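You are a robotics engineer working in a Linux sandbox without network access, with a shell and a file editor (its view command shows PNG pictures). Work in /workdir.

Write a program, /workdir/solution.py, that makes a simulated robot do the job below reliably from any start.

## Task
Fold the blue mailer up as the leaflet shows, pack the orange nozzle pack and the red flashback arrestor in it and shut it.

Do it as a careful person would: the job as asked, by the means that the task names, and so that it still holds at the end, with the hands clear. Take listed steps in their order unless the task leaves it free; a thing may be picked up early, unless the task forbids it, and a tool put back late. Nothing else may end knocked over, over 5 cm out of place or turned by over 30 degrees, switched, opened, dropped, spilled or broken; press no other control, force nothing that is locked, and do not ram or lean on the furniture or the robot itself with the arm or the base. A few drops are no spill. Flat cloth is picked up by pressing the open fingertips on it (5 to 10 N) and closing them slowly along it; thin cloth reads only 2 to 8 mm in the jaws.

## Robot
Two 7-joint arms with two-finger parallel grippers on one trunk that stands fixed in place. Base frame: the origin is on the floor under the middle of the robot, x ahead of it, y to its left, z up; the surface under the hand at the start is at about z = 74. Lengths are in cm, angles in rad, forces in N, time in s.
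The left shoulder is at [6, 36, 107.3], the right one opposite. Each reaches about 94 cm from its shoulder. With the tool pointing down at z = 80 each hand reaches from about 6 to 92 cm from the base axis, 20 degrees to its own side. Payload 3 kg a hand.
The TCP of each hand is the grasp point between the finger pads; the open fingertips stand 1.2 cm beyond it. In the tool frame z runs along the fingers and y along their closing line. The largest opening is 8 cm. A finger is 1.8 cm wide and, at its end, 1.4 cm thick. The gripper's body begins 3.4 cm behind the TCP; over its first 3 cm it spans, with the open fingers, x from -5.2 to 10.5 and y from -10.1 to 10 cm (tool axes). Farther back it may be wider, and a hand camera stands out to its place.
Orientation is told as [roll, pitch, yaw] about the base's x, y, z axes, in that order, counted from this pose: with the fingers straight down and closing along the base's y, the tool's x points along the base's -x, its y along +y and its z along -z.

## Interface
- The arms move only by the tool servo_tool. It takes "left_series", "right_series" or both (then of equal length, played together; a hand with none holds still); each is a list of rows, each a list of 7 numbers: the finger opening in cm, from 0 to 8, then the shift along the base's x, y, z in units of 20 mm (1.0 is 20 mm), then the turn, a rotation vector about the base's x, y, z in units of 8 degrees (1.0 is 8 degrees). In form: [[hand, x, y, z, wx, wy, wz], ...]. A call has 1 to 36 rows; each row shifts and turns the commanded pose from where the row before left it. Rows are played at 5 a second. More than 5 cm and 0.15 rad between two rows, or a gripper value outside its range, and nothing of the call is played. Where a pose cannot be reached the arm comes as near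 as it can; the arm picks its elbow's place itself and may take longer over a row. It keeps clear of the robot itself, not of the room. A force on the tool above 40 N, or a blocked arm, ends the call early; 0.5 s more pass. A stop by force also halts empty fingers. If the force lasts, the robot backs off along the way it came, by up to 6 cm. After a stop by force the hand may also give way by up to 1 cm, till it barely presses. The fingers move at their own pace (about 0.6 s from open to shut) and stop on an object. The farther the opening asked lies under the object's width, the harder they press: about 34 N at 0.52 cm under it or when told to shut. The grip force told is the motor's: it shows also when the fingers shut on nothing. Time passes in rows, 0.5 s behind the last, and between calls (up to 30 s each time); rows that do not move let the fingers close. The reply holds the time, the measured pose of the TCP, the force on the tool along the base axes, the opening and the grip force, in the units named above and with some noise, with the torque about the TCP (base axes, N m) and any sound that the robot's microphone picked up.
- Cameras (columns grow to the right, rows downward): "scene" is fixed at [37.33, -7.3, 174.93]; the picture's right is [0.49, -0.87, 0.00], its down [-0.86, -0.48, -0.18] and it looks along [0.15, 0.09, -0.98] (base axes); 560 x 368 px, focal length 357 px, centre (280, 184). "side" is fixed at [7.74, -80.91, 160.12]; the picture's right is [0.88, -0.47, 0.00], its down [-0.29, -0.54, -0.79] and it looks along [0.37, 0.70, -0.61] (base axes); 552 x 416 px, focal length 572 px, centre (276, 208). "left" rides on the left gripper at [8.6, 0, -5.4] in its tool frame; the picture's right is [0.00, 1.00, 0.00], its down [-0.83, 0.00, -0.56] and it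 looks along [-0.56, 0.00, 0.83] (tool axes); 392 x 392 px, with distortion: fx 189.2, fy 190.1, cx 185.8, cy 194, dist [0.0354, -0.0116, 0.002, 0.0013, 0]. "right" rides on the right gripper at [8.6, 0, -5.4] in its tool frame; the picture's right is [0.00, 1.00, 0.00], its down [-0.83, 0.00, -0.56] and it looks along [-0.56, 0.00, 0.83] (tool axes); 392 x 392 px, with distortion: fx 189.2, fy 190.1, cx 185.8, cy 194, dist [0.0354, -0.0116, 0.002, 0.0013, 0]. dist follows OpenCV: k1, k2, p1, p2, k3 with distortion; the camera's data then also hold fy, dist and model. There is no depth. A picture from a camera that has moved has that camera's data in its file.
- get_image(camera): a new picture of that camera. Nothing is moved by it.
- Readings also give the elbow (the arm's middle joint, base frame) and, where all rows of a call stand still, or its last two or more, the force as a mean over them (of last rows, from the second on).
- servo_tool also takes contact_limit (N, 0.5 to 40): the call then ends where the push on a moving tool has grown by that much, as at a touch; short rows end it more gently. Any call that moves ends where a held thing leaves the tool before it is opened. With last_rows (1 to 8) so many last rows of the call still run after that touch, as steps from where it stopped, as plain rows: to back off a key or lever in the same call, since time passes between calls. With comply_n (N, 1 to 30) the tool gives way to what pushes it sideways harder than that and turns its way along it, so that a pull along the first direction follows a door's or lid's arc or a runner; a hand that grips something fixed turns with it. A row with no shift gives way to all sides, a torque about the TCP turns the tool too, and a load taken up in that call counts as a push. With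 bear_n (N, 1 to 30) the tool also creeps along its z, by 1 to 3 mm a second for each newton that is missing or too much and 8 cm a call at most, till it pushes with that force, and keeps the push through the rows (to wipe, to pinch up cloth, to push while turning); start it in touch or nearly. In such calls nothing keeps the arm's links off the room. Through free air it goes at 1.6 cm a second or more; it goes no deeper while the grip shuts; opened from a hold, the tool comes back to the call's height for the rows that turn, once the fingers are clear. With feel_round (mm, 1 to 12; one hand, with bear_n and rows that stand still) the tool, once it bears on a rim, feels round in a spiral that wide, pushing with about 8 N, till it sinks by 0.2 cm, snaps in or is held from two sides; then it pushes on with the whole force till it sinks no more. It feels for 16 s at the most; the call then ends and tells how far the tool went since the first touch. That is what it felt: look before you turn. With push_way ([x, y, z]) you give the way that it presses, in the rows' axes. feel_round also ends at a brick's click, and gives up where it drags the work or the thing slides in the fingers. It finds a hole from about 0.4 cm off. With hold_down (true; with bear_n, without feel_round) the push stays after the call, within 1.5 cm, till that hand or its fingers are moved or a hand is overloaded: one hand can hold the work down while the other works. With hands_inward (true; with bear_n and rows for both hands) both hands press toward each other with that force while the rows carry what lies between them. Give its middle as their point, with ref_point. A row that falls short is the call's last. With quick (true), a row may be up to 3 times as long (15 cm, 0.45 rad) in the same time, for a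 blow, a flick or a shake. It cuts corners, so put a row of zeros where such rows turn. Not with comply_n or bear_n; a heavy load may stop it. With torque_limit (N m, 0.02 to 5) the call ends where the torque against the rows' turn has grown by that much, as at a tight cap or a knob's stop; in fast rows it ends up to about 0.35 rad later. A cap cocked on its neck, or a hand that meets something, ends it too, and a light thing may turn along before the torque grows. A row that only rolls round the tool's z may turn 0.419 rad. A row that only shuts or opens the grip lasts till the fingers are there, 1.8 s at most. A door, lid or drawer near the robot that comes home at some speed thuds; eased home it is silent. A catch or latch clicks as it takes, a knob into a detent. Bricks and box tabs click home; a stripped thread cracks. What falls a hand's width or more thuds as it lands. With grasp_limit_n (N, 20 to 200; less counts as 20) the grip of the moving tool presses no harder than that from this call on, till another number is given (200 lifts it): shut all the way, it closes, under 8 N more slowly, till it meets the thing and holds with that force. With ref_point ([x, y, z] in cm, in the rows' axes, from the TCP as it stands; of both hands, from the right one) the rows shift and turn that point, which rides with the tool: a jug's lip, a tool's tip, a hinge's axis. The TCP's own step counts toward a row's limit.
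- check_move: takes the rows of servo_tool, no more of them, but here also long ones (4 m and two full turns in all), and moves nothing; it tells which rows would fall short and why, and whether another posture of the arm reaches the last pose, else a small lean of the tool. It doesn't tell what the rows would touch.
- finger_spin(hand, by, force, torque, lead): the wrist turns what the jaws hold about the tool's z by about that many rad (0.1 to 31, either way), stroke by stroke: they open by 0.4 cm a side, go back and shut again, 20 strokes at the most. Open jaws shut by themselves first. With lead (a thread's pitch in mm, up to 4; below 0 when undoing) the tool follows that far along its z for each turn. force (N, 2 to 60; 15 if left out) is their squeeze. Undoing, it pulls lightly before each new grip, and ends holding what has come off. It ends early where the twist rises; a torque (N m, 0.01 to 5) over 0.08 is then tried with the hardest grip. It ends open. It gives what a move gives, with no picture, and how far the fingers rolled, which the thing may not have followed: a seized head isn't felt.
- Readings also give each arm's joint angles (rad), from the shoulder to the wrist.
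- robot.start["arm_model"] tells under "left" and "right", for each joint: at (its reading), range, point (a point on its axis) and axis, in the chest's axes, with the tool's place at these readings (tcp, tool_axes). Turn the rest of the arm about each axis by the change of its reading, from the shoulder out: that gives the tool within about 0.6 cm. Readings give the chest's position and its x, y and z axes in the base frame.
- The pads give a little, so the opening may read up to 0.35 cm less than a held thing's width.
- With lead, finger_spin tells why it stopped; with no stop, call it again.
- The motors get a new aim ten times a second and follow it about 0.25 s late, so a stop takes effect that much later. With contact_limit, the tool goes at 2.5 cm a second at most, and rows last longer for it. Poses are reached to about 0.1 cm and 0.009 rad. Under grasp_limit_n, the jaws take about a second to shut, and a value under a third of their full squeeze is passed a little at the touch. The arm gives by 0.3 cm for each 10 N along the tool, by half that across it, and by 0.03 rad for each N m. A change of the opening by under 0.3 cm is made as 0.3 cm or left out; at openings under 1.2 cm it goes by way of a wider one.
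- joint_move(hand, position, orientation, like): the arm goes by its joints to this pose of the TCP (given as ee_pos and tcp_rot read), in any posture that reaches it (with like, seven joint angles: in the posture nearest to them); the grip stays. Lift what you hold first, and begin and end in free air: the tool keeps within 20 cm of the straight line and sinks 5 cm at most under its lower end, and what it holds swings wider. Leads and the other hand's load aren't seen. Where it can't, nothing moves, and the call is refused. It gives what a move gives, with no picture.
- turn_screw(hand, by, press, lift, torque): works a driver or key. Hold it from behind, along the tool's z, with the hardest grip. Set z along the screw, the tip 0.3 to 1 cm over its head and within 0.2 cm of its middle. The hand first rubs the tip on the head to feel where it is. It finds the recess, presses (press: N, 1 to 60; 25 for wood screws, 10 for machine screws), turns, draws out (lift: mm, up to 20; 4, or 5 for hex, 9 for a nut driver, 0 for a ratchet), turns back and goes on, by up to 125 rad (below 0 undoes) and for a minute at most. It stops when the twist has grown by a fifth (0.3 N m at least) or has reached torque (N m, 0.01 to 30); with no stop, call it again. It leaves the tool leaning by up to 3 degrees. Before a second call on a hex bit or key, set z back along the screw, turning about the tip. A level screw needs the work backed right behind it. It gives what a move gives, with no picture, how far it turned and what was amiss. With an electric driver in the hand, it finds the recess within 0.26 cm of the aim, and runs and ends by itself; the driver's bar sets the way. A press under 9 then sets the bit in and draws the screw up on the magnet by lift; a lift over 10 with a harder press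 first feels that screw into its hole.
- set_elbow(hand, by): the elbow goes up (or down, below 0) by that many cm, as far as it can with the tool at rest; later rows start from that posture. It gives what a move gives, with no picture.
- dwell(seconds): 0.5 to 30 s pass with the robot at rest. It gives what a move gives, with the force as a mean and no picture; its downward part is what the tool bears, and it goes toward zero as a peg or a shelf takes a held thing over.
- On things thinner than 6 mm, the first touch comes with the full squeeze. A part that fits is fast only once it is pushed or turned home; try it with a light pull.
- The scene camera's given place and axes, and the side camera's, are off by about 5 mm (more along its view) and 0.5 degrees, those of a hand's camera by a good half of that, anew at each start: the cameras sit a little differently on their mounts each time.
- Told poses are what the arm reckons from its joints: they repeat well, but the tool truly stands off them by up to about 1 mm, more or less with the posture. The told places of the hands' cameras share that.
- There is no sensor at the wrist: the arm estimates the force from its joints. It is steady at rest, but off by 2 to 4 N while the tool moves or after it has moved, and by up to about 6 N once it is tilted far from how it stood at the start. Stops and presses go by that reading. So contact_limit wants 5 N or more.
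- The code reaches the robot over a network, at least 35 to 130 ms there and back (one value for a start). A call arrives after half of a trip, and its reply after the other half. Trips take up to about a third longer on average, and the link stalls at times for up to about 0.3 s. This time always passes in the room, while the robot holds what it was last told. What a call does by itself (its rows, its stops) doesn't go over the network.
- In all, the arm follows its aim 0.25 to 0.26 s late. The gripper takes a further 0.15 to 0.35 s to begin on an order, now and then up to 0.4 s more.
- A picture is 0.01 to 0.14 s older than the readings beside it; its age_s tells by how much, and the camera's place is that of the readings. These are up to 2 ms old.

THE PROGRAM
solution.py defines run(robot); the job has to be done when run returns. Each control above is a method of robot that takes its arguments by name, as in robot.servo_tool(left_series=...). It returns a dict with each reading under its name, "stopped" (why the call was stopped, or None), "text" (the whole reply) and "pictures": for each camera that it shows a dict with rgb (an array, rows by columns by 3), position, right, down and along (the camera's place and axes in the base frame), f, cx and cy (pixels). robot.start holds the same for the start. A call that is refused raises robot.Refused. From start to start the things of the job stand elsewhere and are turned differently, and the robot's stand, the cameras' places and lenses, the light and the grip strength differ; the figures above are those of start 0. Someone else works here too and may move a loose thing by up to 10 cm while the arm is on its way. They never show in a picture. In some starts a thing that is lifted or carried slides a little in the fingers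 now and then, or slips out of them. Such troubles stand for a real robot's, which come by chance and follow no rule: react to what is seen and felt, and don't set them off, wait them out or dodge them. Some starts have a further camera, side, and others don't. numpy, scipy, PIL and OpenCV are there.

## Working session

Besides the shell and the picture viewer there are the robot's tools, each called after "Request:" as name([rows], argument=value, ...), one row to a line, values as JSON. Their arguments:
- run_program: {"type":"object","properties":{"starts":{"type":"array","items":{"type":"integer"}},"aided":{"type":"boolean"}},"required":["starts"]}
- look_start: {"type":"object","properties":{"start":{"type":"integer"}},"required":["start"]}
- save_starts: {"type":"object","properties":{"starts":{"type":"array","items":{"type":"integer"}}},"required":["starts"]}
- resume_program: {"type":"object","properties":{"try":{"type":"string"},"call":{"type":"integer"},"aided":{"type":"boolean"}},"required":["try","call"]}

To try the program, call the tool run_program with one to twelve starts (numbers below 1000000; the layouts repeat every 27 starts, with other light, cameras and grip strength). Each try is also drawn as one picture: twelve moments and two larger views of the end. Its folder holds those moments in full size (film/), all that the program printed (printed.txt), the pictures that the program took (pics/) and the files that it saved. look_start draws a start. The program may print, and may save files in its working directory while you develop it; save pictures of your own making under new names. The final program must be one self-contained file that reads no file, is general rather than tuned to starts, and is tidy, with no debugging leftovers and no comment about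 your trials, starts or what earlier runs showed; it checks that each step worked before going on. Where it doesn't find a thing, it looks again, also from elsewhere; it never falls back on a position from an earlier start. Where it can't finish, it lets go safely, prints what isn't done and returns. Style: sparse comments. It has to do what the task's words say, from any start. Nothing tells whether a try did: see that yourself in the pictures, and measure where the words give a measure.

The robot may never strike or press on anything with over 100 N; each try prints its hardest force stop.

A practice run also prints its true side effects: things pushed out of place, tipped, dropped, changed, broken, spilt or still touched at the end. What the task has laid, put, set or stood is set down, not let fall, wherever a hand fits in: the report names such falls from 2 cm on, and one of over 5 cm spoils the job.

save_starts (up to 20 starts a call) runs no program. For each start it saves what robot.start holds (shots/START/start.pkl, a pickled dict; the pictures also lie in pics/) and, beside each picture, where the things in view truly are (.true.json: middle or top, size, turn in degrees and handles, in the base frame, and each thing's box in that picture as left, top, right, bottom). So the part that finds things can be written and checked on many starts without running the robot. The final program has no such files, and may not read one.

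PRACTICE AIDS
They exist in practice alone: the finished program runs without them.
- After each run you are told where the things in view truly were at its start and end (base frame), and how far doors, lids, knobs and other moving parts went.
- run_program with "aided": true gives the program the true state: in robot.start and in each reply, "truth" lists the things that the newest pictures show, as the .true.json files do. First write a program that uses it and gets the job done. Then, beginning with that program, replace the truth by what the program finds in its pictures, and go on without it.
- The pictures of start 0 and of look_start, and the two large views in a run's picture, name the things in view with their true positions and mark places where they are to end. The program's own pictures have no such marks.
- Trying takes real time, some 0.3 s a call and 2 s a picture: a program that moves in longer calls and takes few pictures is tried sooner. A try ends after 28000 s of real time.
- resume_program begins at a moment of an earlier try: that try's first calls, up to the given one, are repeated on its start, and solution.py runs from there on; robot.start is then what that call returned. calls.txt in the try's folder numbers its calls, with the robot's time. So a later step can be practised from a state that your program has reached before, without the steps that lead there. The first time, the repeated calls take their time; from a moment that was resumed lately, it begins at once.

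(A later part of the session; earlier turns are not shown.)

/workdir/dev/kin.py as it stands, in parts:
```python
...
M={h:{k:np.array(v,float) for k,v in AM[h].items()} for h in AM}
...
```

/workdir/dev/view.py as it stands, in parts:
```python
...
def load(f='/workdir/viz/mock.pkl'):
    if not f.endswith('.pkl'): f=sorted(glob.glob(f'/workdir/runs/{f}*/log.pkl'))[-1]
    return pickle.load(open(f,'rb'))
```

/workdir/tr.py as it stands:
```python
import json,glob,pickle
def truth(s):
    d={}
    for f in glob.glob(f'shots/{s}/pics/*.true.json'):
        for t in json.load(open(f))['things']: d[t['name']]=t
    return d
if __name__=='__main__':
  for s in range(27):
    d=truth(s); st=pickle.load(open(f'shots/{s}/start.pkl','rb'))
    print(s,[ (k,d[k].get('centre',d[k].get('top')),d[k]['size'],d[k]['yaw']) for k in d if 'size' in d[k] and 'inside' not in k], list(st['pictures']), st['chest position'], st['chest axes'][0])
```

```bash
cd /workdir; cat dev/sim.py; cat dev/view.py
```

```text
"""Offline physics mock: blank with plastic creases, two sprung hands, same call interface as the robot."""
import sys; sys.path.insert(0,'/workdir/dev'); sys.path.insert(0,'/workdir')
import numpy as np, mujoco, pickle, geo, cv2
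from geo import V,PAN,HAND,D,Rot,fk,ik,M
R0=np.diag([-1.,1,-1])
from lib import SH
LONG={v:k for k,v in SH.items()}
WID=dict(F=19,B=19,Lid=17.4,T=16.6,Fe=5.8,Be=5.8,O=12.3,I=11.6,W=11.1)
wid=lambda k:WID[k] if k in WID else 11.6 if k[1:]=='T' else WID[k[1:]]
S=lambda v:' '.join('%.5f'%x for x in np.ravel(v))
def build(O,yaw,items,mu):
    assets=''
    def geom(name,P,extra):
        nonlocal assets
        lo,hi=P.min(0),P.max(0)
        if len(P)==8 and np.all(np.isclose(P,lo)|np.isclose(P,hi)): return f'<geom name="{name}" type="box" pos="{S((lo+hi)/200)}" size="{S((hi-lo)/200)}" {extra}/>'
        assets+=f'<mesh name="{name}" vertex="{S(P/100)}"/>'; return f'<geom name="{name}" type="mesh" mesh="{name}" {extra}/>'
    def panel(k):
        par,pv,ax,_=PAN[k]; P=V[k].copy()
        if k[1:]=='I': P[:,1]=np.clip(P[:,1],-22.9,22.9)
        j='<freejoint name="floor"/>' if par is None else f'<joint name="{k}" pos="{S(np.r_[pv,0]/100)}" axis="{S(np.r_[ax,0])}" range="-60 178" damping="0.002" armature="2e-5" stiffness="0.1"/>'
        pos=f'pos="{S([O[0]/100,O[1]/100,.7415])}" euler="0 0 {yaw}"' if par is None else ''
        return f'<body name="{k}" {pos}>{j}'+geom(k,P,f'density="170" friction="{mu[0]}"')+''.join(panel(c) for c in PAN if PAN[c][0]==k)+'</body>'
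    w=panel('floor'); act=''
    w+=f'<geom name="table" type="box" pos="{S([(O[0]+17)/100,0,.72])}" size=".353 .8 .02" friction="0.65"/>'
    for n,(c,a,sz,ms) in items.items(): w+=f'<body name="{n}" pos="{S(np.array(c)/100)}" euler="0 0 {a}"><freejoint name="{n}"/><geom name="{n}" type="box" size="{S(np.array(sz)/200)}" mass="{ms}" friction="0.6"/></body>'
    for h in 'lr':
        w+=f'<body name="{h}" gravcomp="1"><inertial pos="0 0 0" mass="2" diaginertia=".02 .02 .02"/>'
        for i,a in enumerate(('1 0 0','0 1 0','0 0 1')): w+=f'<joint name="{h}{i}" type="slide" axis="{a}"/>'; act+=f'<position joint="{h}{i}" kp="{3000 if i==2 else 2300}" kv="140"/>'
        for i,a in enumerate(('1 0 0','0 1 0','0 0 1')): w+=f'<joint name="{h}{i+3}" axis="{a}"/>'; act+=f'<position joint="{h}{i+3}" kp="33" kv="1.6"/>'
        for k in HAND: w+=geom(f'{h}.{k}',V[f'{h}.{k}']@R0,'mass="0" friction="0.5"')
        for s,c in ((1,'+'),(-1,'-')):
            w+=f'<body name="{h}{c}" gravcomp="1"><inertial pos="0 0 0" mass=".1" diaginertia="1e-4 1e-4 1e-4"/><joint name="{h}{c}" type="slide" axis="0 {s} 0" range="0 .04" damping="60" armature="0.5"/>'+''.join(geom(f'{h}.{k}{c}',V[f'{h}.{k}{c}']@R0,f'mass="0" friction="{mu[1]}" condim="4"') for k in('tip','shank'))+'</body>'
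            act+=f'<position joint="{h}{c}" kp="13000" forcerange="-35 35"/>'
        w+='</body>'
    return f'<mujoco><option timestep="0.001" integrator="implicitfast" cone="elliptic" impratio="10"/><default><geom solref="0.004 1" solimp="0.97 0.995 0.001"/></default><asset>{assets}</asset><worldbody>{w}</worldbody><actuator>{act}</actuator><contact><exclude body1="l+" body2="l-"/><exclude body1="r+" body2="r-"/></contact><equality><joint joint1="l+" joint2="l-"/><joint joint1="r+" joint2="r-"/></equality></mujoco>'
K=[k for k in PAN if k!='floor']
class Refused(Exception): pass
class Sim:
    Refused=Refused
    def __init__(s,start=0,mu=(.5,.8),tau=.0075,state=None,preset=None,verbose=True):
        from tr import truth
        import os; os.chdir('/workdir'); t=truth(start); st=pickle.load(open(f'/workdir/shots/{start}/start.pkl','rb')); s.O0=t['blue mailer']['centre']
        it={n:(t[k]['centre'],t[k]['yaw'],t[k]['size'],ms) for n,k,ms in (('pack','orange nozzle pack',.05),('arr','red flashback arrestor',.12))}
        s.m=m=mujoco.MjModel.from_xml_string(build(s.O0,t['blue mailer']['yaw']+90,it,mu)); s.d=d=mujoco.MjData(m); s.verbose=verbose
        s.qa=np.array([m.joint(k).qposadr[0] for k in K]); s.jid=np.array([m.joint(k).id for k in K]); s.tau=tau*np.array([wid(k) for k in K])
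        s.rest=np.zeros(len(K)); s.mx=np.full(len(K),10.); s.lock=set(); s.t=0; s.cmd={}; s.q={}; s.log=[]; s.eul={}; s.g={}; s.gc={}; s.tag=''
        s.ha={h:m.joint(h[0]+'0').qposadr[0] for h in M}; s.ca={'left':0,'right':8}
        for h in M:
            s.cmd[h]=(np.array(st[h+'_ee_pos']),Rot.from_euler('xyz',st[h+'_tcp_rot']).as_matrix()@R0); s.q[h]=np.array(st[h+'_joint angles']); s.eul[h]=np.zeros(3); s.g[h]=s.gc[h]=8.
            s.aim(h,*s.cmd[h]); d.qpos[s.ha[h]:s.ha[h]+8]=d.ctrl[s.ca[h]:s.ca[h]+8]
        for k,a in (preset or {}).items():
            i=K.index(k); s.rest[i]=a; s.mx[i]=abs(a)/.6+10; d.qpos[s.qa[i]]=a*D
        if state:
            z=pickle.load(open(state,'rb')); d.qpos[:]=z.pop('qpos'); d.ctrl[:]=z.pop('ctrl'); s.__dict__.update(z)
        mujoco.mj_forward(m,d); s.gn=[m.geom(i).name for i in range(m.ngeom)]; s.con={}; s.start=s.reply()
    def dump(s,f): pickle.dump(dict(qpos=s.d.qpos.copy(),ctrl=s.d.ctrl.copy(),**{k:getattr(s,k) for k in('rest','mx','lock','t','cmd','q','eul','g','gc')}),open(f,'wb'))
    def aim(s,h,p,R):
        e=Rot.from_matrix(R@R0).as_euler('XYZ'); e=s.eul[h]+(e-s.eul[h]+np.pi)%(2*np.pi)-np.pi; s.eul[h]=e; c=s.ca[h]; s.d.ctrl[c:c+3]=p/100; s.d.ctrl[c+3:c+6]=e; s.d.ctrl[c+6:c+8]=s.gc[h]/200
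    def pose(s,h): b=s.d.body(h[0]); return b.xpos*100,b.xmat.reshape(3,3)@R0
    def force(s,h): c=s.ca[h]; return -s.d.actuator_force[c:c+3].copy()
    def ang(s): return dict(zip(K,s.d.qpos[s.qa]/D))
    def tick(s):
        a=s.d.qpos[s.qa]/D; s.mx=np.maximum(s.mx,abs(a)); e=10+.4*(s.mx-10); e=e-np.minimum(3,.1*(s.mx-10)); s.rest=np.clip(s.rest,a-e,a+e)
        k=s.tau*(s.mx/10)**.07/(e*D); r=s.rest.copy()
        for c in 'lr':
            i=[K.index(c+x) for x in 'OTI']
            if c not in s.lock and a[i[0]]>86 and a[i].sum()>266: s.lock.add(c); s.sound='a click'
            if c in s.lock: r[i]=90; k[i]=3
        s.m.jnt_stiffness[s.jid]=k; s.m.qpos_spring[s.qa]=r*D
        for h in M: s.gc[h]+=np.clip(s.g[h]-s.gc[h],-.14,.14); c=s.ca[h]; s.d.ctrl[c+6:c+8]=s.gc[h]/200
        mujoco.mj_step(s.m,s.d,10); s.t+=.01
    def contacts(s):
        f=np.zeros(6); tot={}
        for i in range(s.d.ncon):
            c=s.d.contact[i]; a,b=sorted((s.gn[c.geom1],s.gn[c.geom2]),key=lambda n:'.' not in n)
            if '.' not in a and (a=='table' or b=='table'): continue
            mujoco.mj_contactForce(s.m,s.d,i,f); tot[a,b]=tot.get((a,b),0)+f[0]
        for k,v in tot.items():
            if v>.2: s.con[k]=max(s.con.get(k,0),v)
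    def snap(s):
        for h in M:
            s.q[h],e=ik(h,*s.cmd[h],s.q[h],it=12)
            if e>.3: s.con['REACH',h]=max(e,s.con.get(('REACH',h),0))
        b=s.d.body('floor'); s.log.append(dict(tag=s.tag,t=s.t,q=dict(s.q),pose={h:s.pose(h) for h in M},g={h:s.width(h) for h in M},floor=(b.xmat.reshape(3,3).copy(),b.xpos*100),ang=s.ang(),O0=s.O0,items={n:(s.d.body(n).xmat.reshape(3,3).copy(),s.d.body(n).xpos*100) for n in('pack','arr')}))
    def width(s,h): a=s.ha[h]; return 100*(s.d.qpos[a+6]+s.d.qpos[a+7])
    def reply(s,stopped=None):
        r=dict(clock=round(s.t,1),stopped=stopped,text=getattr(s,'sound',''),pictures={}); s.sound=''
        for h in M:
            p,R=s.pose(h); r[h+'_ee_pos']=list(p); r[h+'_tcp_rot']=list(Rot.from_matrix(R@R0).as_euler('xyz')); r[h+'_wrist_force']=list(s.force(h)); r[h+'_grip_width']=round(s.width(h),2); r[h+'_joint angles']=list(s.q[h]); r[h+'_grip_force']=abs(s.d.actuator_force[s.ca[h]+6])
        def thing(n,name,off):
            b=s.d.body(n); R=b.xmat.reshape(3,3); return dict(name=name,centre=list(np.round(b.xpos*100,2)),yaw=round(np.arctan2(R[1,0],R[0,0])/D+off,1),tilt=round(np.arccos(min(1,R[2,2]))/D))
        fl=s.d.body('floor'); r['truth']=[thing('floor','blue mailer',-90),thing('pack','orange nozzle pack',0),thing('arr','red flashback arrestor',0)]+[dict(name=LONG[k],now=a) for k,a in s.ang().items()]
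        return r
    def servo_tool(s,left_series=None,right_series=None,contact_limit=None,ref_point=None,**k):
        ser={h:x for h,x in(('left',left_series),('right',right_series)) if x is not None}; n=len(next(iter(ser.values()))); assert n<=36; stop=None; F0={h:s.force(h) for h in M}
        for i in range(n):
            a={h:s.cmd[h] for h in ser}; nt=20
            for h in ser:
                row=np.array(ser[h][i]); assert np.linalg.norm(row[1:4])*2<=5.001 and np.linalg.norm(row[4:])*8*D<=.1501 and 0<=row[0]<=8,row; s.g[h]=row[0]
                if contact_limit: nt=max(nt,int(np.linalg.norm(row[1:4])*2/2.5*100))
            for j in range(1,nt+1):
                for h in ser:
                    row=np.array(ser[h][i]); s.cmd[h]=(a[h][0]+row[1:4]*2*j/nt,Rot.from_rotvec(row[4:]*8*D*j/nt).as_matrix()@a[h][1]); s.aim(h,*s.cmd[h])
                s.tick()
                if j%10==0: s.contacts()
                if j%5==0:
                    for h in M:
                        if s.con and np.linalg.norm(s.force(h))>40 and not stop: stop=f'stopped in row {i+1} ({h} hand): the force on the tool passed its limit'
                        if contact_limit and h in ser and np.linalg.norm(s.force(h)-F0[h])>contact_limit and i+j>10: stop='the force on the tool changed by as much as was asked'
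                if stop: break
            s.snap()
            if stop:
                for h in ser: s.cmd[h]=s.pose(h); s.aim(h,*s.cmd[h])
                break
        return s.dwell(.5,stop)
    def dwell(s,seconds,stop=None):
        for j in range(int(min(seconds,1)*100)): s.tick()
        s.contacts(); s.snap(); return s.reply(stop)
    def get_image(s,camera): r=s.reply(); return dict(truth=r['truth'],pictures={camera:None})
    def report(s):
        c=s.con; s.con={}; return ' '.join(f'{a}|{b}={v:.0f}' if v>3 else f'{a}|{b}={v:.1f}' for (a,b),v in sorted(c.items()))
"""view.py LOG [tags or indices]: clearances per tag and renders."""
import sys; sys.path.insert(0,'/workdir/dev')
from geo import *
import pickle,glob
V['pack']=box((-4.25,4.25),(-2.1,2.1),(-.95,.95)); V['arr']=box((-3.95,3.95),(-1.1,1.1),(-.95,.95))
for k in('pack','arr'): HULL[k]=ConvexHull(V[k])
def fr(e):
    F=frames(e['q'],e['g'],(0,0),0,e['ang'],e['O0']); R,t=e['floor']
    for k in PAN: F[k]=(R@F[k][0],R@(F[k][1]-[0,0,74.15])+t)
    for h,(p,Rt) in e['pose'].items():
        for k in HAND: F[h[0]+'.'+k]=(Rt,p)
        for s,c in ((1,'+'),(-1,'-')):
            for k in('tip','shank'): F[h[0]+'.'+k+c]=(Rt,p+Rt[:,1]*s*e['g'][h]/2)
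    return F
ARMP=lambda S:[k for k in S if k[2:] in ARM['left']]
def clear(log,step=2,card=False,lim=3):
    out={}
    for e in log[::step]:
        setf(fr(e)); o=out.setdefault(e['tag'],{})
        ds=dists(L,Rr,lim)[:1]+dists([k for k in L+Rr if 'tip' not in k and 'shank' not in k],['table'],1.0)[:1]+dists(L+Rr,['leaflet','plate'],2.5)[:1]+dists(ARMP(L+Rr),CARD,1.5)[:1]
        if card: ds+=dists(L+Rr,CARD,.15)
        for x,a,b in ds: o[a,b]=min(o.get((a,b),9),x)
        for h in M:
            lo,hi=M[h]['range'].T; mg=np.minimum(e['q'][h]-lo,hi-e['q'][h])
            if mg.min()<.12: o['J',h[0]+str(mg.argmin()+1)]=min(o.get(('J',h[0]+str(mg.argmin()+1)),9),round(mg.min(),2))
    for t,o in out.items():
        if o: print('  clr',t,' '.join(f'{a}|{b}={x:.1f}' for (a,b),x in sorted(o.items(),key=lambda kv:kv[1])[:6]))
def show(log,which,eyes=((-35,-35,30),),cols=5,f=620,size=(320,280),skip=('plate','l5w','l5f','l5u','elb','up','l6a','l6b'),at=(2,0,6)):
    ims=[]
    for w in which:
        e=log[w] if isinstance(w,(int,np.integer)) else [x for x in log if x['tag']==w][-1]; F=fr(e); F.update(e.get('items',{})); O=np.r_[e['floor'][1][:2],74]
        for eye in eyes:
            im=render(F,O+at+np.array(eye),O+at,f=f,size=size,skip=skip)[0]; cv2.putText(im,f"{e['tag']} {e['t']:.0f}",(4,14),0,.45,(0,0,200),1); ims.append(im)
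    while len(ims)%cols: ims.append(ims[0]*0)
    cv2.imwrite('/workdir/viz/a.png',np.vstack([np.hstack(ims[i:i+cols]) for i in range(0,len(ims),cols)]))
def span(log,tag,n):
    I=[i for i,e in enumerate(log) if e['tag'] in tag.split(',')]; return [I[int(round(x))] for x in np.linspace(0,len(I)-1,n)]
def load(f='/workdir/viz/mock.pkl'):
    if not f.endswith('.pkl'): f=sorted(glob.glob(f'/workdir/runs/{f}*/log.pkl'))[-1]
    return pickle.load(open(f,'rb'))
```

View /workdir/start0/pics/000_scene.png

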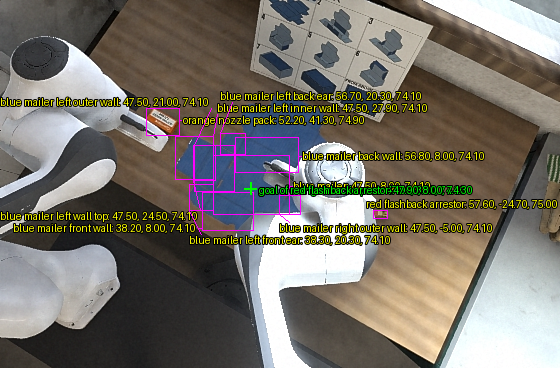

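View /workdir/start0/pics/000_side.png

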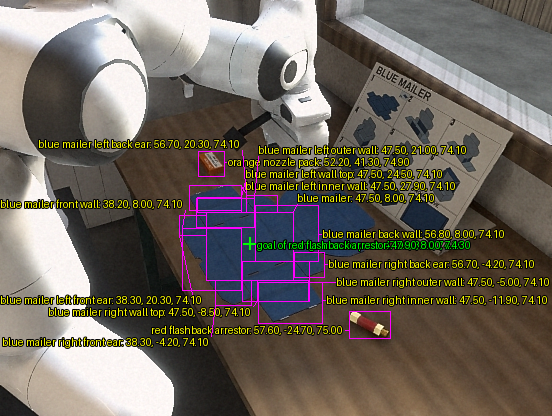

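```bash
cd /workdir; cat dev/geo.py; cat dev/chk.py; cat dev/kin.py; ls viz runs
```

```text
"""Convex-part model of arms and mailer, distances (MuJoCo as a geometry engine) and a small renderer."""
import numpy as np, cv2, mujoco
from scipy.spatial import ConvexHull
from scipy.spatial.transform import Rotation as Rot
from kin import fk, M, ik
D=np.pi/180
def box(x,y,z): return np.array([[a,b,c] for a in x for b in y for c in z],float)
def cyl(a,b,r,r2=None,n=12):
    a=np.array(a,float);b=np.array(b,float);d=(b-a)/np.linalg.norm(b-a);u=np.cross(d,[.3,.5,.81]);u/=np.linalg.norm(u);v=np.cross(d,u)
    c=np.array([np.cos(t)*u+np.sin(t)*v for t in np.arange(n)*2*np.pi/n]); return np.vstack([a+r*c,b+(r2 or r)*c])
cu,cv_=np.array([.83,0,.56]),np.array([.56,0,-.83])
HAND={'body':np.vstack([box((-1.3,1.3),(-9.5,9.5),[-3.45]),box((-1.9,1.9),(-6,6),[-3.45]),box((-1.8,1.8),(-10.1,10.1),[-4.4,-9]),box((-3.1,3.1),(-3,3),[-9,-10])]),
 'blk':box((-5.25,-2.4),(-1.7,1.7),(-4.6,-10)),
 'cam':np.array([np.array([8.55,y,-5.35])+a*cu+b*cv_ for y in(-1.5,1.5) for a in(-1.15,1.15) for b in (0,2.9)]),
 'rod':cyl((9.4,0,-6.7),(2,0,-10.5),0.6,n=6),
 'l7':cyl((0,0,-10),(0,0,-15.6),4.4),'wing':np.vstack([box((-4,4),[0],(-10.6,-14.8)),box((-2.7,2.7),[-8.9],(-11,-14.3))]),
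 'plug':box((-1,1),(2,9.5),(-9,-11.5))}
def finger(s): return {'tip':box((-.9,.9),(0,s*1.43),(-.65,1.22)),'shank':np.vstack([box((-.9,.9),(s*.7,s*1.43),[-.6]),box((-1,1),(s*1.3,s*2.65),(-2.3,-3.5))])}
def arm_parts(h):
    q=M[h]['at']; p,R,P,Ax,T=fk(h,q); w=P[4]; a6=Ax[5]*np.sign(Ax[5][1])*(1 if h=='right' else -1); z=R[:,2]
    d=Ax[4]*np.sign(Ax[4]@(w-P[3])); j7=p-20.7*z
    parts={'l6a':(5,cyl(p-15.6*z,p-28.8*z,4.4)),'l6b':(5,np.vstack([cyl(w-5.4*a6,w+3.6*a6,4.9),cyl(j7+3*z,j7-3*z,4.2)])),
      'l5w':(4,np.vstack([cyl(w+3.6*a6,w+10.5*a6,5.2),cyl(w+10.5*a6,w+13*a6,5.2,3.5)])),'l5f':(4,np.vstack([cyl(w+5.5*a6,w+11.5*a6,4),cyl(w-24*d+2*a6,w-22*d+2*a6,5)])),
      'l5u':(4,cyl(w-38*d,w-22*d,6)),'elb':(3,cyl(P[3]-9*Ax[3],P[3]+9*Ax[3],5.5)),'up':(2,cyl(P[1],P[2],6.5))}
    out={}
    for k,(i,V) in parts.items(): Ri,ti=T[i]; out[k]=(i,(V-ti)@Ri)
    return out
ARM={h:arm_parts(h) for h in M}
def slab(poly): return np.array([[x,y,z] for x,y in poly for z in(-.15,.15)])
def mir(poly,s): return [(x,s*y) for x,y in poly]
rectp=lambda x0,x1,y0,y1:[(x0,y0),(x1,y0),(x1,y1),(x0,y1)]
# name: parent, pivot, axis, outline
PAN={'floor':(None,None,None,rectp(-6.15,6.15,-9.8,9.8)),'F':('floor',(-6.15,0),(0,1),rectp(-12.45,-6.15,-9.5,9.5)),'B':('floor',(6.15,0),(0,-1),rectp(6.15,12.45,-9.5,9.5)),
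 'Lid':('B',(12.45,0),(0,-1),rectp(12.45,24.35,-8.7,8.7)),'T':('Lid',(24.35,0),(0,-1),[(24.35,-8.4),(28.5,-8.2),(30.05,-6.9),(30.05,6.9),(28.5,8.2),(24.35,8.4)])}
for c,s in (('l',1),('r',-1)):
    ear=[(6.45,9.5),(6.45,14.7),(6.9,15.25),(10.7,15.25),(12.15,12.6),(12.25,9.5)]
    PAN[c+'Fe']=('F',(0,s*9.5),(s,0),mir([(-x,y) for x,y in ear],s)); PAN[c+'Be']=('B',(0,s*9.5),(s,0),mir(ear,s))
    PAN[c+'O']=('floor',(0,s*9.8),(s,0),mir(rectp(-6.15,6.15,9.8,16.1),s)); PAN[c+'T']=(c+'O',(0,s*16.1),(s,0),mir(rectp(-5.8,5.8,16.1,16.8),s))
    PAN[c+'I']=(c+'T',(0,s*16.8),(s,0),mir([(-5.8,16.8),(5.8,16.8),(5.65,23),(-5.65,23)],s))
    PAN[c+'W']=('Lid',(0,s*8.7),(s,0),mir([(12.6,8.7),(13.1,10.2),(14.8,12.2),(17.4,14.1),(21.9,14.2),(23.7,8.7)],s))
def panel_frames(O,yaw,ang):
    out={'floor':(Rot.from_euler('z',yaw*D).as_matrix(),np.array([O[0],O[1],74.15]))}
    for k,(par,pv,ax,_) in PAN.items():
        if par is None: continue
        R,t=out[par]; Q=Rot.from_rotvec(np.r_[ax,0]*ang.get(k,0)*D).as_matrix(); pv=np.r_[pv,0]
        out[k]=(R@Q,t+R@(pv-Q@pv))
    return out
V={}
for h in M:
    for k,v in HAND.items(): V[h[0]+'.'+k]=v*[1,-1 if h=='left' and k in('wing','plug') else 1,1]
    for s,c in ((1,'+'),(-1,'-')):
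        for k,v in finger(s).items(): V[h[0]+'.'+k+c]=v
    for k,(i,v) in ARM[h].items(): V[h[0]+'.'+k]=v
for k in PAN: V[k]=slab(PAN[k][3])
V['table']=box((-18.3,52),(-60,60),(-4,-.15)); V['leaflet']=np.array([[34,y,-.15] for y in(-22,22)]+[[46,y,z] for y in(-22,22) for z in(-.15,27)])
V['plate']=box((-20,17),(-50,50),(70,74))
NAMES=list(V); IDX={k:i for i,k in enumerate(NAMES)}
xml='<mujoco><asset>'+''.join(f'<mesh name="m{i}" vertex="{" ".join("%.5f"%x for x in (V[k]/100).ravel())}"/>' for i,k in enumerate(NAMES))+'</asset><worldbody>'+''.join(f'<body mocap="true"><geom type="mesh" mesh="m{i}"/></body>' for i in range(len(NAMES)))+'</worldbody></mujoco>'
m=mujoco.MjModel.from_xml_string(xml); d=mujoco.MjData(m)
def frames(q,g,O,yaw,ang,O0=None):
    F=panel_frames(O,yaw,ang); O0=O if O0 is None else O0
    F['table']=F['leaflet']=(np.eye(3),np.array([O0[0],O0[1],74.15])); F['plate']=(np.eye(3),np.zeros(3))
    for h in q:
        p,R,P,Ax,T=fk(h,q[h])
        for k in HAND: F[h[0]+'.'+k]=(R,p)
        for s,c in ((1,'+'),(-1,'-')):
            for k in('tip','shank'): F[h[0]+'.'+k+c]=(R,p+R[:,1]*s*g[h]/2)
        for k,(i,v) in ARM[h].items(): F[h[0]+'.'+k]=T[i]
    return F
CUR={}
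from scipy.optimize import nnls
def exact(a,b):
    P=V[a]@CUR[a][0].T+CUR[a][1]; Q=V[b]@CUR[b][0].T+CUR[b][1]; c=P.mean(0); n=len(P); W=np.zeros((5,n+len(Q))); W[:3,:n]=(P-c).T; W[:3,n:]=-(Q-c).T; W[3,:n]=W[4,n:]=1e3
    return nnls(W,np.array([0,0,0,1e3,1e3]),maxiter=2000)[1]
def setf(F):
    CUR.update(F)
    for k,(R,t) in F.items():
        d.mocap_pos[IDX[k]]=t/100; mujoco.mju_mat2Quat(d.mocap_quat[IDX[k]],np.ascontiguousarray(R).ravel())
L=[k for k in NAMES if k[:2]=='l.']; Rr=[k for k in NAMES if k[:2]=='r.']; CARD=list(PAN)
def dists(As,Bs,mx=4):
    ia=[IDX[a] for a in As]; ib=[IDX[b] for b in Bs]
    gap=np.linalg.norm(d.geom_xpos[ia][:,None]-d.geom_xpos[ib][None],axis=2)-m.geom_rbound[ia][:,None]-m.geom_rbound[ib][None]
    out=[]
    for i,j in zip(*np.nonzero(gap<mx/100)):
        x=mujoco.mj_geomDistance(m,d,ia[i],ib[j],mx/100,None)*100
        if abs(x)<1e-3: x=exact(As[i],Bs[j])
        if x<mx-1e-6: out.append((round(x,2),As[i],Bs[j]))
    return sorted(out)
HULL={k:ConvexHull(v) for k,v in V.items()}
def render(F,eye,at,f=900,size=(520,440),skip=('plate',),cam=None,ortho=None):
    if cam is None:
        eye=np.array(eye,float); al=at-eye; al/=np.linalg.norm(al); ri=np.cross(al,[0,0,1.]) if abs(al[2])<.999 else np.array([0,-1.,0]); ri/=np.linalg.norm(ri); dn=np.cross(al,ri); cx,cy=size[0]/2,size[1]/2
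    else: eye,al,ri,dn,f,cx,cy=[cam[k] for k in('position','along','right','down','f','cx','cy')]; size=cam['rgb'].shape[1::-1]
    W,H=size; zb=np.zeros((H,W)); im=np.full((H,W,3),255,np.uint8); idb=np.zeros((H,W),int); C=np.array([ri,dn,al])
    for n,(k,(R,t)) in enumerate(F.items()):
        if k in skip or k[2:] in skip: continue
        X=(V[k]@R.T+t-eye)@C.T; col=np.array((200,130,60) if k in PAN else (120,160,200) if k=='table' else (170,230,170) if k[:2]=='l.' else (180,180,245) if k[:2]=='r.' else (220,220,220))
        if 'tip' in k: col=col*.55
        for tri,eq in zip(HULL[k].simplices,HULL[k].equations):
            nn=C@R@eq[:3]; P=X[tri]
            if nn@P[0]>0 or P[:,2].min()<1: continue
            u=P[:,:2]/P[:,2:]*f+[cx,cy]; x0,y0=np.maximum(np.floor(u.min(0)).astype(int),0); x1,y1=np.minimum(np.ceil(u.max(0)).astype(int)+1,[W,H])
            if x1<=x0 or y1<=y0: continue
            mk=np.zeros((y1-y0,x1-x0),np.uint8); cv2.fillConvexPoly(mk,np.round((u-[x0,y0])*16).astype(np.int32),1,shift=4)
            yy,xx=np.nonzero(mk); yy+=y0; xx+=x0; iz=(nn[0]*(xx-cx)/f+nn[1]*(yy-cy)/f+nn[2])/(nn@P[0]); iz=np.clip(iz,1/P[:,2].max(),1/P[:,2].min()); ok=iz>zb[yy,xx]
            yy,xx=yy[ok],xx[ok]; zb[yy,xx]=iz[ok]; im[yy,xx]=col*(.6+.4*abs(nn@np.array([.3,.5,.81]))); idb[yy,xx]=n+1
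    e=(idb!=np.roll(idb,1,0))|(idb!=np.roll(idb,1,1)); im[e]=40
    return im,e
import sys; sys.path.insert(0,'/workdir/dev'); sys.path.insert(0,'/workdir')
from geo import *
import geo
from lib import R0,rx,ry,rz,A,tipz
QH={'left':np.array([0.061,-0.51,0.042,2.649,0.024,1.002,0.084]),'right':np.array([-0.061,-0.51,-0.042,2.649,-0.024,1.002,-0.084])}
def reach(h,p,R,q0=None,n=10):
    q=QH[h] if q0 is None else q0; p0,Ra=fk(h,q)[:2]; rv=Rot.from_matrix(R@Ra.T).as_rotvec()
    n=max(1,int(max(np.linalg.norm(p-p0)/5,np.linalg.norm(rv)/.2)))
    for i in range(1,n+1): q,e=ik(h,p0+(p-p0)*i/n,Rot.from_rotvec(rv*i/n).as_matrix()@Ra,q,it=6 if i<n else 40)
    return q,e
def margin(h,q): lo,hi=M[h]['range'].T; m=np.minimum(q-lo,hi-q); return round(float(m.min()),2),int(m.argmin())+1
NF=lambda S:[k for k in S if 'tip' not in k]
def chk(l=None,r=None,ang={},O=(50,5),O0=None,q0=None,tag='',show=None,quiet=False,tips=False):
    O=np.array([O[0],O[1],74.]); q=dict(QH); g={'left':8,'right':8}; s=tag; res={}
    for h,P in (('left',l),('right',r)):
        if P is None: continue
        q[h],e=reach(h,O+P[0],P[1],None if q0 is None else q0[h]); g[h]=P[2]; s+=f' {h[0]}:err{e:.1f} m{margin(h,q[h])}'; res[h]=(e,margin(h,q[h])[0])
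    F=frames(q,g,O,0,ang,O0); setf(F)
    aa=dists(L,Rr,6); env=dists(NF(L+Rr),['table','leaflet'],2.5); cd=dists((L+Rr) if tips else NF(L+Rr),CARD,1.0)
    f=lambda v,n:' '.join(f'{a}|{b}={x}' for x,a,b in v[:n])
    if not quiet: print(s,'AA',f(aa,2),'ENV',f(env,2),'CARD',f(cd,4))
    if show is not None:
        for eye in ((40,-25,40),(-5,0,70)) if show is True or not hasattr(show,'__len__') else show: IMS.append(render(F,O+eye,O+[0,0,4],f=520,size=(400,340))[0])
    return q,res,aa,env,cd
IMS=[]
def save(cols=4):
    while len(IMS)%cols: IMS.append(IMS[0]*0)
    cv2.imwrite('/workdir/viz/a.png',np.vstack([np.hstack(IMS[i:i+cols]) for i in range(0,len(IMS),cols)]))
import numpy as np, pickle
from scipy.spatial.transform import Rotation as Rot
ST=pickle.load(open('/workdir/shots/0/start.pkl','rb')); AM=ST['arm_model']; CH=np.array([0,0,107.3])
def rod(a,t):
    K=np.array([[0,-a[2],a[1]],[a[2],0,-a[0]],[-a[1],a[0],0]]); return np.eye(3)+np.sin(t)*K+(1-np.cos(t))*K@K
M={h:{k:np.array(v,float) for k,v in AM[h].items()} for h in AM}
for h in M: M[h]['axis']/=np.linalg.norm(M[h]['axis'],axis=1)[:,None]
def fk(h,q):
    m=M[h]; R=np.eye(3); t=np.zeros(3); P=[];Ax=[];T=[]
    for i in range(7):
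        p=R@m['point'][i]+t; a=R@m['axis'][i]; P.append(p+CH); Ax.append(a)
        Ri=rod(a,q[i]-m['at'][i]); R=Ri@R; t=Ri@(t-p)+p; T.append((R,t+CH))
    return R@m['tcp']+t+CH, R@m['tool_axes'].T, np.array(P), np.array(Ax), T
def ik(h,p,R,q0,it=60,pull=0.0):
    q=np.array(q0,float); lo,hi=M[h]['range'].T; mid=(lo+hi)/2
    for _ in range(it):
        pc,Rc,P,Ax,_T=fk(h,q)
        e=np.r_[(p-pc)/30,Rot.from_matrix(R@Rc.T).as_rotvec()]
        if np.linalg.norm(e)<3e-4: break
        J=np.vstack([np.cross(Ax,pc-P).T/30,Ax.T])
        w=np.clip(np.minimum(q-lo,hi-q)/0.4,0.03,1); 
        dq=w*(J.T@np.linalg.solve((J*w)@J.T+1e-4*np.eye(6),e))
        n=np.abs(dq).max(); q=np.clip(q+dq*min(1,0.3/n),lo,hi)
    pc,Rc,P,Ax,_T=fk(h,q)
    return q,np.linalg.norm(p-pc)+30*np.linalg.norm(Rot.from_matrix(R@Rc.T).as_rotvec())
runs:
003_start0
004_start0
005_start0
006_start7
007_start24
008_start0
009_start0
010_start0
011_start0
012_start0
013_start7
014_start7
015_start7
016_start0

viz:
a.png
all0.png
all1.png
all2.png
b.png
mock.pkl
s0_left.png
s0_right.png
s0_scene.png
s0_side.png
```

```bash
cd /workdir; python3 - <<'E'
from tr import truth
t=truth(0)
for k,v in t.items(): print(k,{a:b for a,b in v.items() if a not in('name','box')})
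E
cat dev/cam.py dev/v.py
```

```text
blue mailer {'centre': [47.5, 8.0, 74.1], 'size': [19.6, 12.3, 0.3], 'yaw': -90.0, 'tilt': 0, 'foot_top_z': [74.0, 74.3]}
orange nozzle pack {'centre': [52.2, 41.3, 74.9], 'size': [8.5, 4.2, 1.9], 'yaw': 89.0, 'tilt': 0, 'foot_top_z': [74.0, 75.9]}
blue mailer inside {'top': [47.9, 8.0, 74.3], 'size': [15.2, 9.6], 'yaw': -90.0}
red flashback arrestor {'centre': [57.6, -24.7, 75.0], 'size': [7.9, 2.2, 1.9], 'yaw': -64.0, 'tilt': 0, 'foot_top_z': [74.0, 75.9]}
blue mailer left inner wall {'centre': [47.5, 27.9, 74.1], 'handles': [[47.5, 30.3, 74.1]], 'moves': 'turns', 'axis': [1.0, 0.0, 0.0], 'pivot': [47.5, 24.8, 74.1], 'now': 0.0, 'shut_open': [90.0, 0.0]}
blue mailer left wall top {'centre': [47.5, 24.5, 74.1], 'moves': 'turns', 'axis': [1.0, 0.0, 0.0], 'pivot': [47.5, 24.1, 74.1], 'now': 0.0, 'shut_open': [90.0, 0.0]}
blue mailer right wall top {'centre': [47.5, -8.5, 74.1], 'moves': 'turns', 'axis': [-1.0, 0.0, 0.0], 'pivot': [47.5, -8.1, 74.1], 'now': 0.0, 'shut_open': [90.0, 0.0]}
blue mailer right outer wall {'centre': [47.5, -5.0, 74.1], 'moves': 'turns', 'axis': [-1.0, 0.0, 0.0], 'pivot': [47.5, -1.8, 74.1], 'now': 0.0, 'shut_open': [90.0, 0.0]}
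blue mailer right inner wall {'centre': [47.5, -11.9, 74.1], 'handles': [[47.5, -14.2, 74.1]], 'moves': 'turns', 'axis': [-1.0, 0.0, 0.0], 'pivot': [47.5, -8.8, 74.1], 'now': 0.0, 'shut_open': [90.0, 0.0]}
blue mailer left outer wall {'centre': [47.5, 21.0, 74.1], 'moves': 'turns', 'axis': [1.0, 0.0, 0.0], 'pivot': [47.5, 17.8, 74.1], 'now': 0.0, 'shut_open': [90.0, 0.0]}
blue mailer left front ear {'centre': [38.3, 20.3, 74.1], 'handles': [[38.7, 22.5, 74.1]], 'moves': 'turns', 'axis': [1.0, 0.0, 0.0], 'pivot': [38.1, 17.5, 74.1], 'now': -0.0, 'shut_open': [90.0, 0.0]}
blue mailer right back ear {'centre': [56.7, -4.2, 74.1], 'handles': [[56.3, -6.4, 74.1]], 'moves': 'turns', 'axis': [-1.0, 0.0, 0.0], 'pivot': [56.9, -1.5, 74.1], 'now': 0.0, 'shut_open': [90.0, 0.0]}
blue mailer right front ear {'centre': [38.3, -4.2, 74.1], 'handles': [[38.7, -6.4, 74.1]], 'moves': 'turns', 'axis': [-1.0, 0.0, 0.0], 'pivot': [38.1, -1.5, 74.1], 'now': -0.0, 'shut_open': [90.0, 0.0]}
blue mailer left back ear {'centre': [56.7, 20.3, 74.1], 'handles': [[56.3, 22.5, 74.1]], 'moves': 'turns', 'axis': [1.0, 0.0, 0.0], 'pivot': [56.9, 17.5, 74.1], 'now': 0.0, 'shut_open': [90.0, 0.0]}
blue mailer back wall {'centre': [56.8, 8.0, 74.1], 'moves': 'turns', 'axis': [0.0, -1.0, 0.0], 'pivot': [53.6, 8.0, 74.1], 'now': -0.0, 'shut_open': [90.0, 0.0]}
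blue mailer front wall {'centre': [38.2, 8.0, 74.1], 'moves': 'turns', 'axis': [0.0, 1.0, 0.0], 'pivot': [41.3, 8.0, 74.1], 'now': 0.0, 'shut_open': [90.0, 0.0]}
import numpy as np, cv2, json, pickle
def load(f):
    p=json.load(open(f[:-4]+'.json')); p={k:(np.array(v) if isinstance(v,list) else v) for k,v in p.items()}
    p['rgb']=cv2.imread(f)[...,::-1]; return p
def proj(p,X):
    d=np.asarray(X,float)-p['position']; z=d@p['along']; x=d@p['right']/z; y=d@p['down']/z
    if 'dist' in p:
        k1,k2,p1,p2,k3=p['dist']; r2=np.minimum(x*x+y*y,3); f=1+k1*r2+k2*r2*r2+k3*r2**3
        x,y=x*f+2*p1*x*y+p2*(r2+2*x*x),y*f+p1*(r2+2*y*y)+2*p2*x*y
    u=np.stack([p['f']*x+p['cx'],p.get('fy',p['f'])*y+p['cy']],-1)
    u[z<=0]=-1e4
    return u
def rect(p,O,xr,yr,z,res):
    xs=np.arange(xr[1],xr[0],-res); ys=np.arange(yr[1],yr[0],-res)
    X,Y=np.meshgrid(xs,ys,indexing='ij'); P=np.stack([X+O[0],Y+O[1],np.full_like(X,z)],-1)
    u=proj(p,P).astype(np.float32)
    return cv2.remap(np.ascontiguousarray(p['rgb']),u[...,0],u[...,1],cv2.INTER_CUBIC)
import sys,glob,cv2,numpy as np,os
# usage: v.py run pattern cols scale
run=sys.argv[1]; d=sorted(glob.glob(f'/workdir/runs/{run}*'))[-1] if run!='-' else sorted(glob.glob('/workdir/runs/*'))[-1]
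fs=[]
for p in sys.argv[2].split(','): fs+=sorted(glob.glob(f'{d}/{p}.png' if '/' in p else f'{d}/pics/{p}.png'))
cols=int(sys.argv[3]); sc=float(sys.argv[4])
crop=[int(x) for x in sys.argv[5].split(',')] if len(sys.argv)>5 else None
ims=[]
for f in fs:
    im=cv2.imread(f)
    if crop: im=im[crop[1]:crop[3],crop[0]:crop[2]]
    im=cv2.resize(im,None,fx=sc,fy=sc,interpolation=cv2.INTER_CUBIC if sc>1 else cv2.INTER_AREA)
    if im.mean()<90: im=(255*(im/255.)**0.75).astype(np.uint8)
    cv2.putText(im,os.path.basename(f)[:-4],(4,14),0,0.5,(0,255,255),1); ims.append(im)
H=max(i.shape[0] for i in ims); W=max(i.shape[1] for i in ims)
rows=(len(ims)+cols-1)//cols; out=np.zeros((rows*H,cols*W,3),np.uint8)
for k,i in enumerate(ims): out[k//cols*H:k//cols*H+i.shape[0],k%cols*W:k%cols*W+i.shape[1]]=i
cv2.imwrite('/workdir/viz/a.png',out); print(d,len(fs),out.shape)
```

```bash
cd /workdir; ls runs/00[3-6]*/pics | head -60; python3 - <<'E'
import cv2
im=cv2.imread('/workdir/shots/0/pics/000_side.png')
print(im.shape)
c=im[50:270,320:530]; cv2.imwrite('/workdir/viz/a.png',cv2.resize(c,None,fx=4,fy=4,interpolation=cv2.INTER_CUBIC))
E
```

```text
runs/003_start0/pics:
000_left.json
000_left.png
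000_right.json
000_right.png
000_scene.json
000_scene.png
000_side.json
000_side.png
002_right.json
002_right.png
004_right.json
004_right.png
006_right.json
006_right.png
009_right.json
009_right.png
010_side.json
010_side.png

runs/004_start0/pics:
000_left.json
000_left.png
000_right.json
000_right.png
000_scene.json
000_scene.png
000_side.json
000_side.png
009_scene.json
009_scene.png
010_side.json
010_side.png
011_right.json
011_right.png
027_side.json
027_side.png
028_right.json
028_right.png
033_side.json
033_side.png
034_right.json
034_right.png
041_scene.json
041_scene.png
042_side.json
042_side.png
043_right.json
043_right.png

runs/005_start0/pics:
000_left.json
000_left.png
000_right.json
000_right.png
000_scene.json
000_scene.png
000_side.json
000_side.png
006_scene.json
(416, 552, 3)
```

View /workdir/viz/a.png

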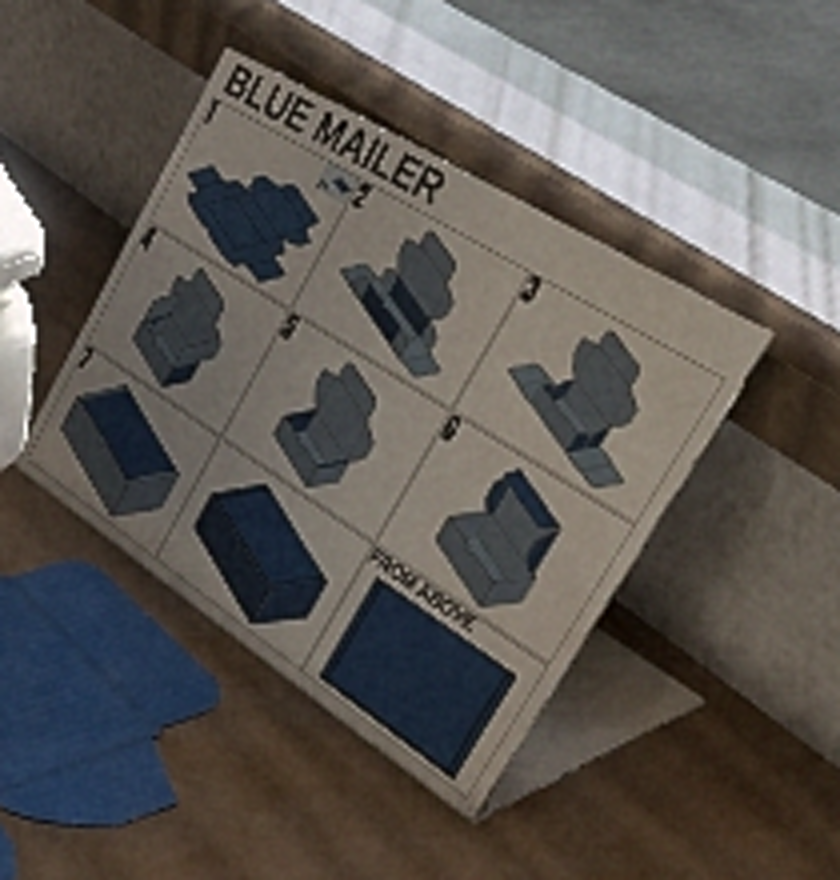

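```bash
cd /workdir; python3 - <<'E'
import sys; sys.path.insert(0,'dev')
import view, numpy as np
from kin import M
np.set_printoptions(precision=2,suppress=True)
for h in M: print(h,M[h]['range'].T)
log=view.load()
for e in log[:40:4]: print(e['tag'],e['q']['right'],e['pose']['right'][0])
E
```

```text
left [[-2.86 -1.73 -2.86  0.1  -2.86 -0.58 -3.65]
 [ 2.86  1.73  2.86  3.04  2.86  3.12  2.08]]
right [[-2.86 -1.73 -2.86  0.1  -2.86 -0.58 -3.65]
 [ 2.86  1.73  2.86  3.04  2.86  3.12  2.08]]
hold [ 0.48 -0.22  0.09  2.37  0.02  0.98  0.55] [ 45.97 -10.05 105.15]
hold [ 0.46 -0.51  0.04  2.75  0.02  0.91  0.48] [ 37.5 -19.  101. ]
hold [ 0.42 -0.1   0.32  2.61 -0.25  0.48  0.95] [40.66 -6.45 94.74]
hold [ 0.56  0.36  0.32  2.2  -1.02  0.51  1.72] [44.06  7.05 88.13]
hold [ 0.68  0.64  0.16  2.08 -1.31  0.41  2.02] [44.3   8.   76.29]
hold [ 0.71  0.67  0.13  2.06 -1.33  0.4   2.05] [44.3   8.   75.78]
B push [ 0.71  0.67  0.13  2.06 -1.33  0.4   2.05] [44.3   8.   75.78]
B push [ 0.71  0.67  0.13  2.06 -1.33  0.4   2.05] [44.3   8.   75.78]
B push [ 0.71  0.67  0.13  2.06 -1.33  0.4   2.05] [44.3   8.   75.78]
B push [ 0.71  0.67  0.13  2.06 -1.33  0.4   2.05] [44.3   8.   75.78]
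```

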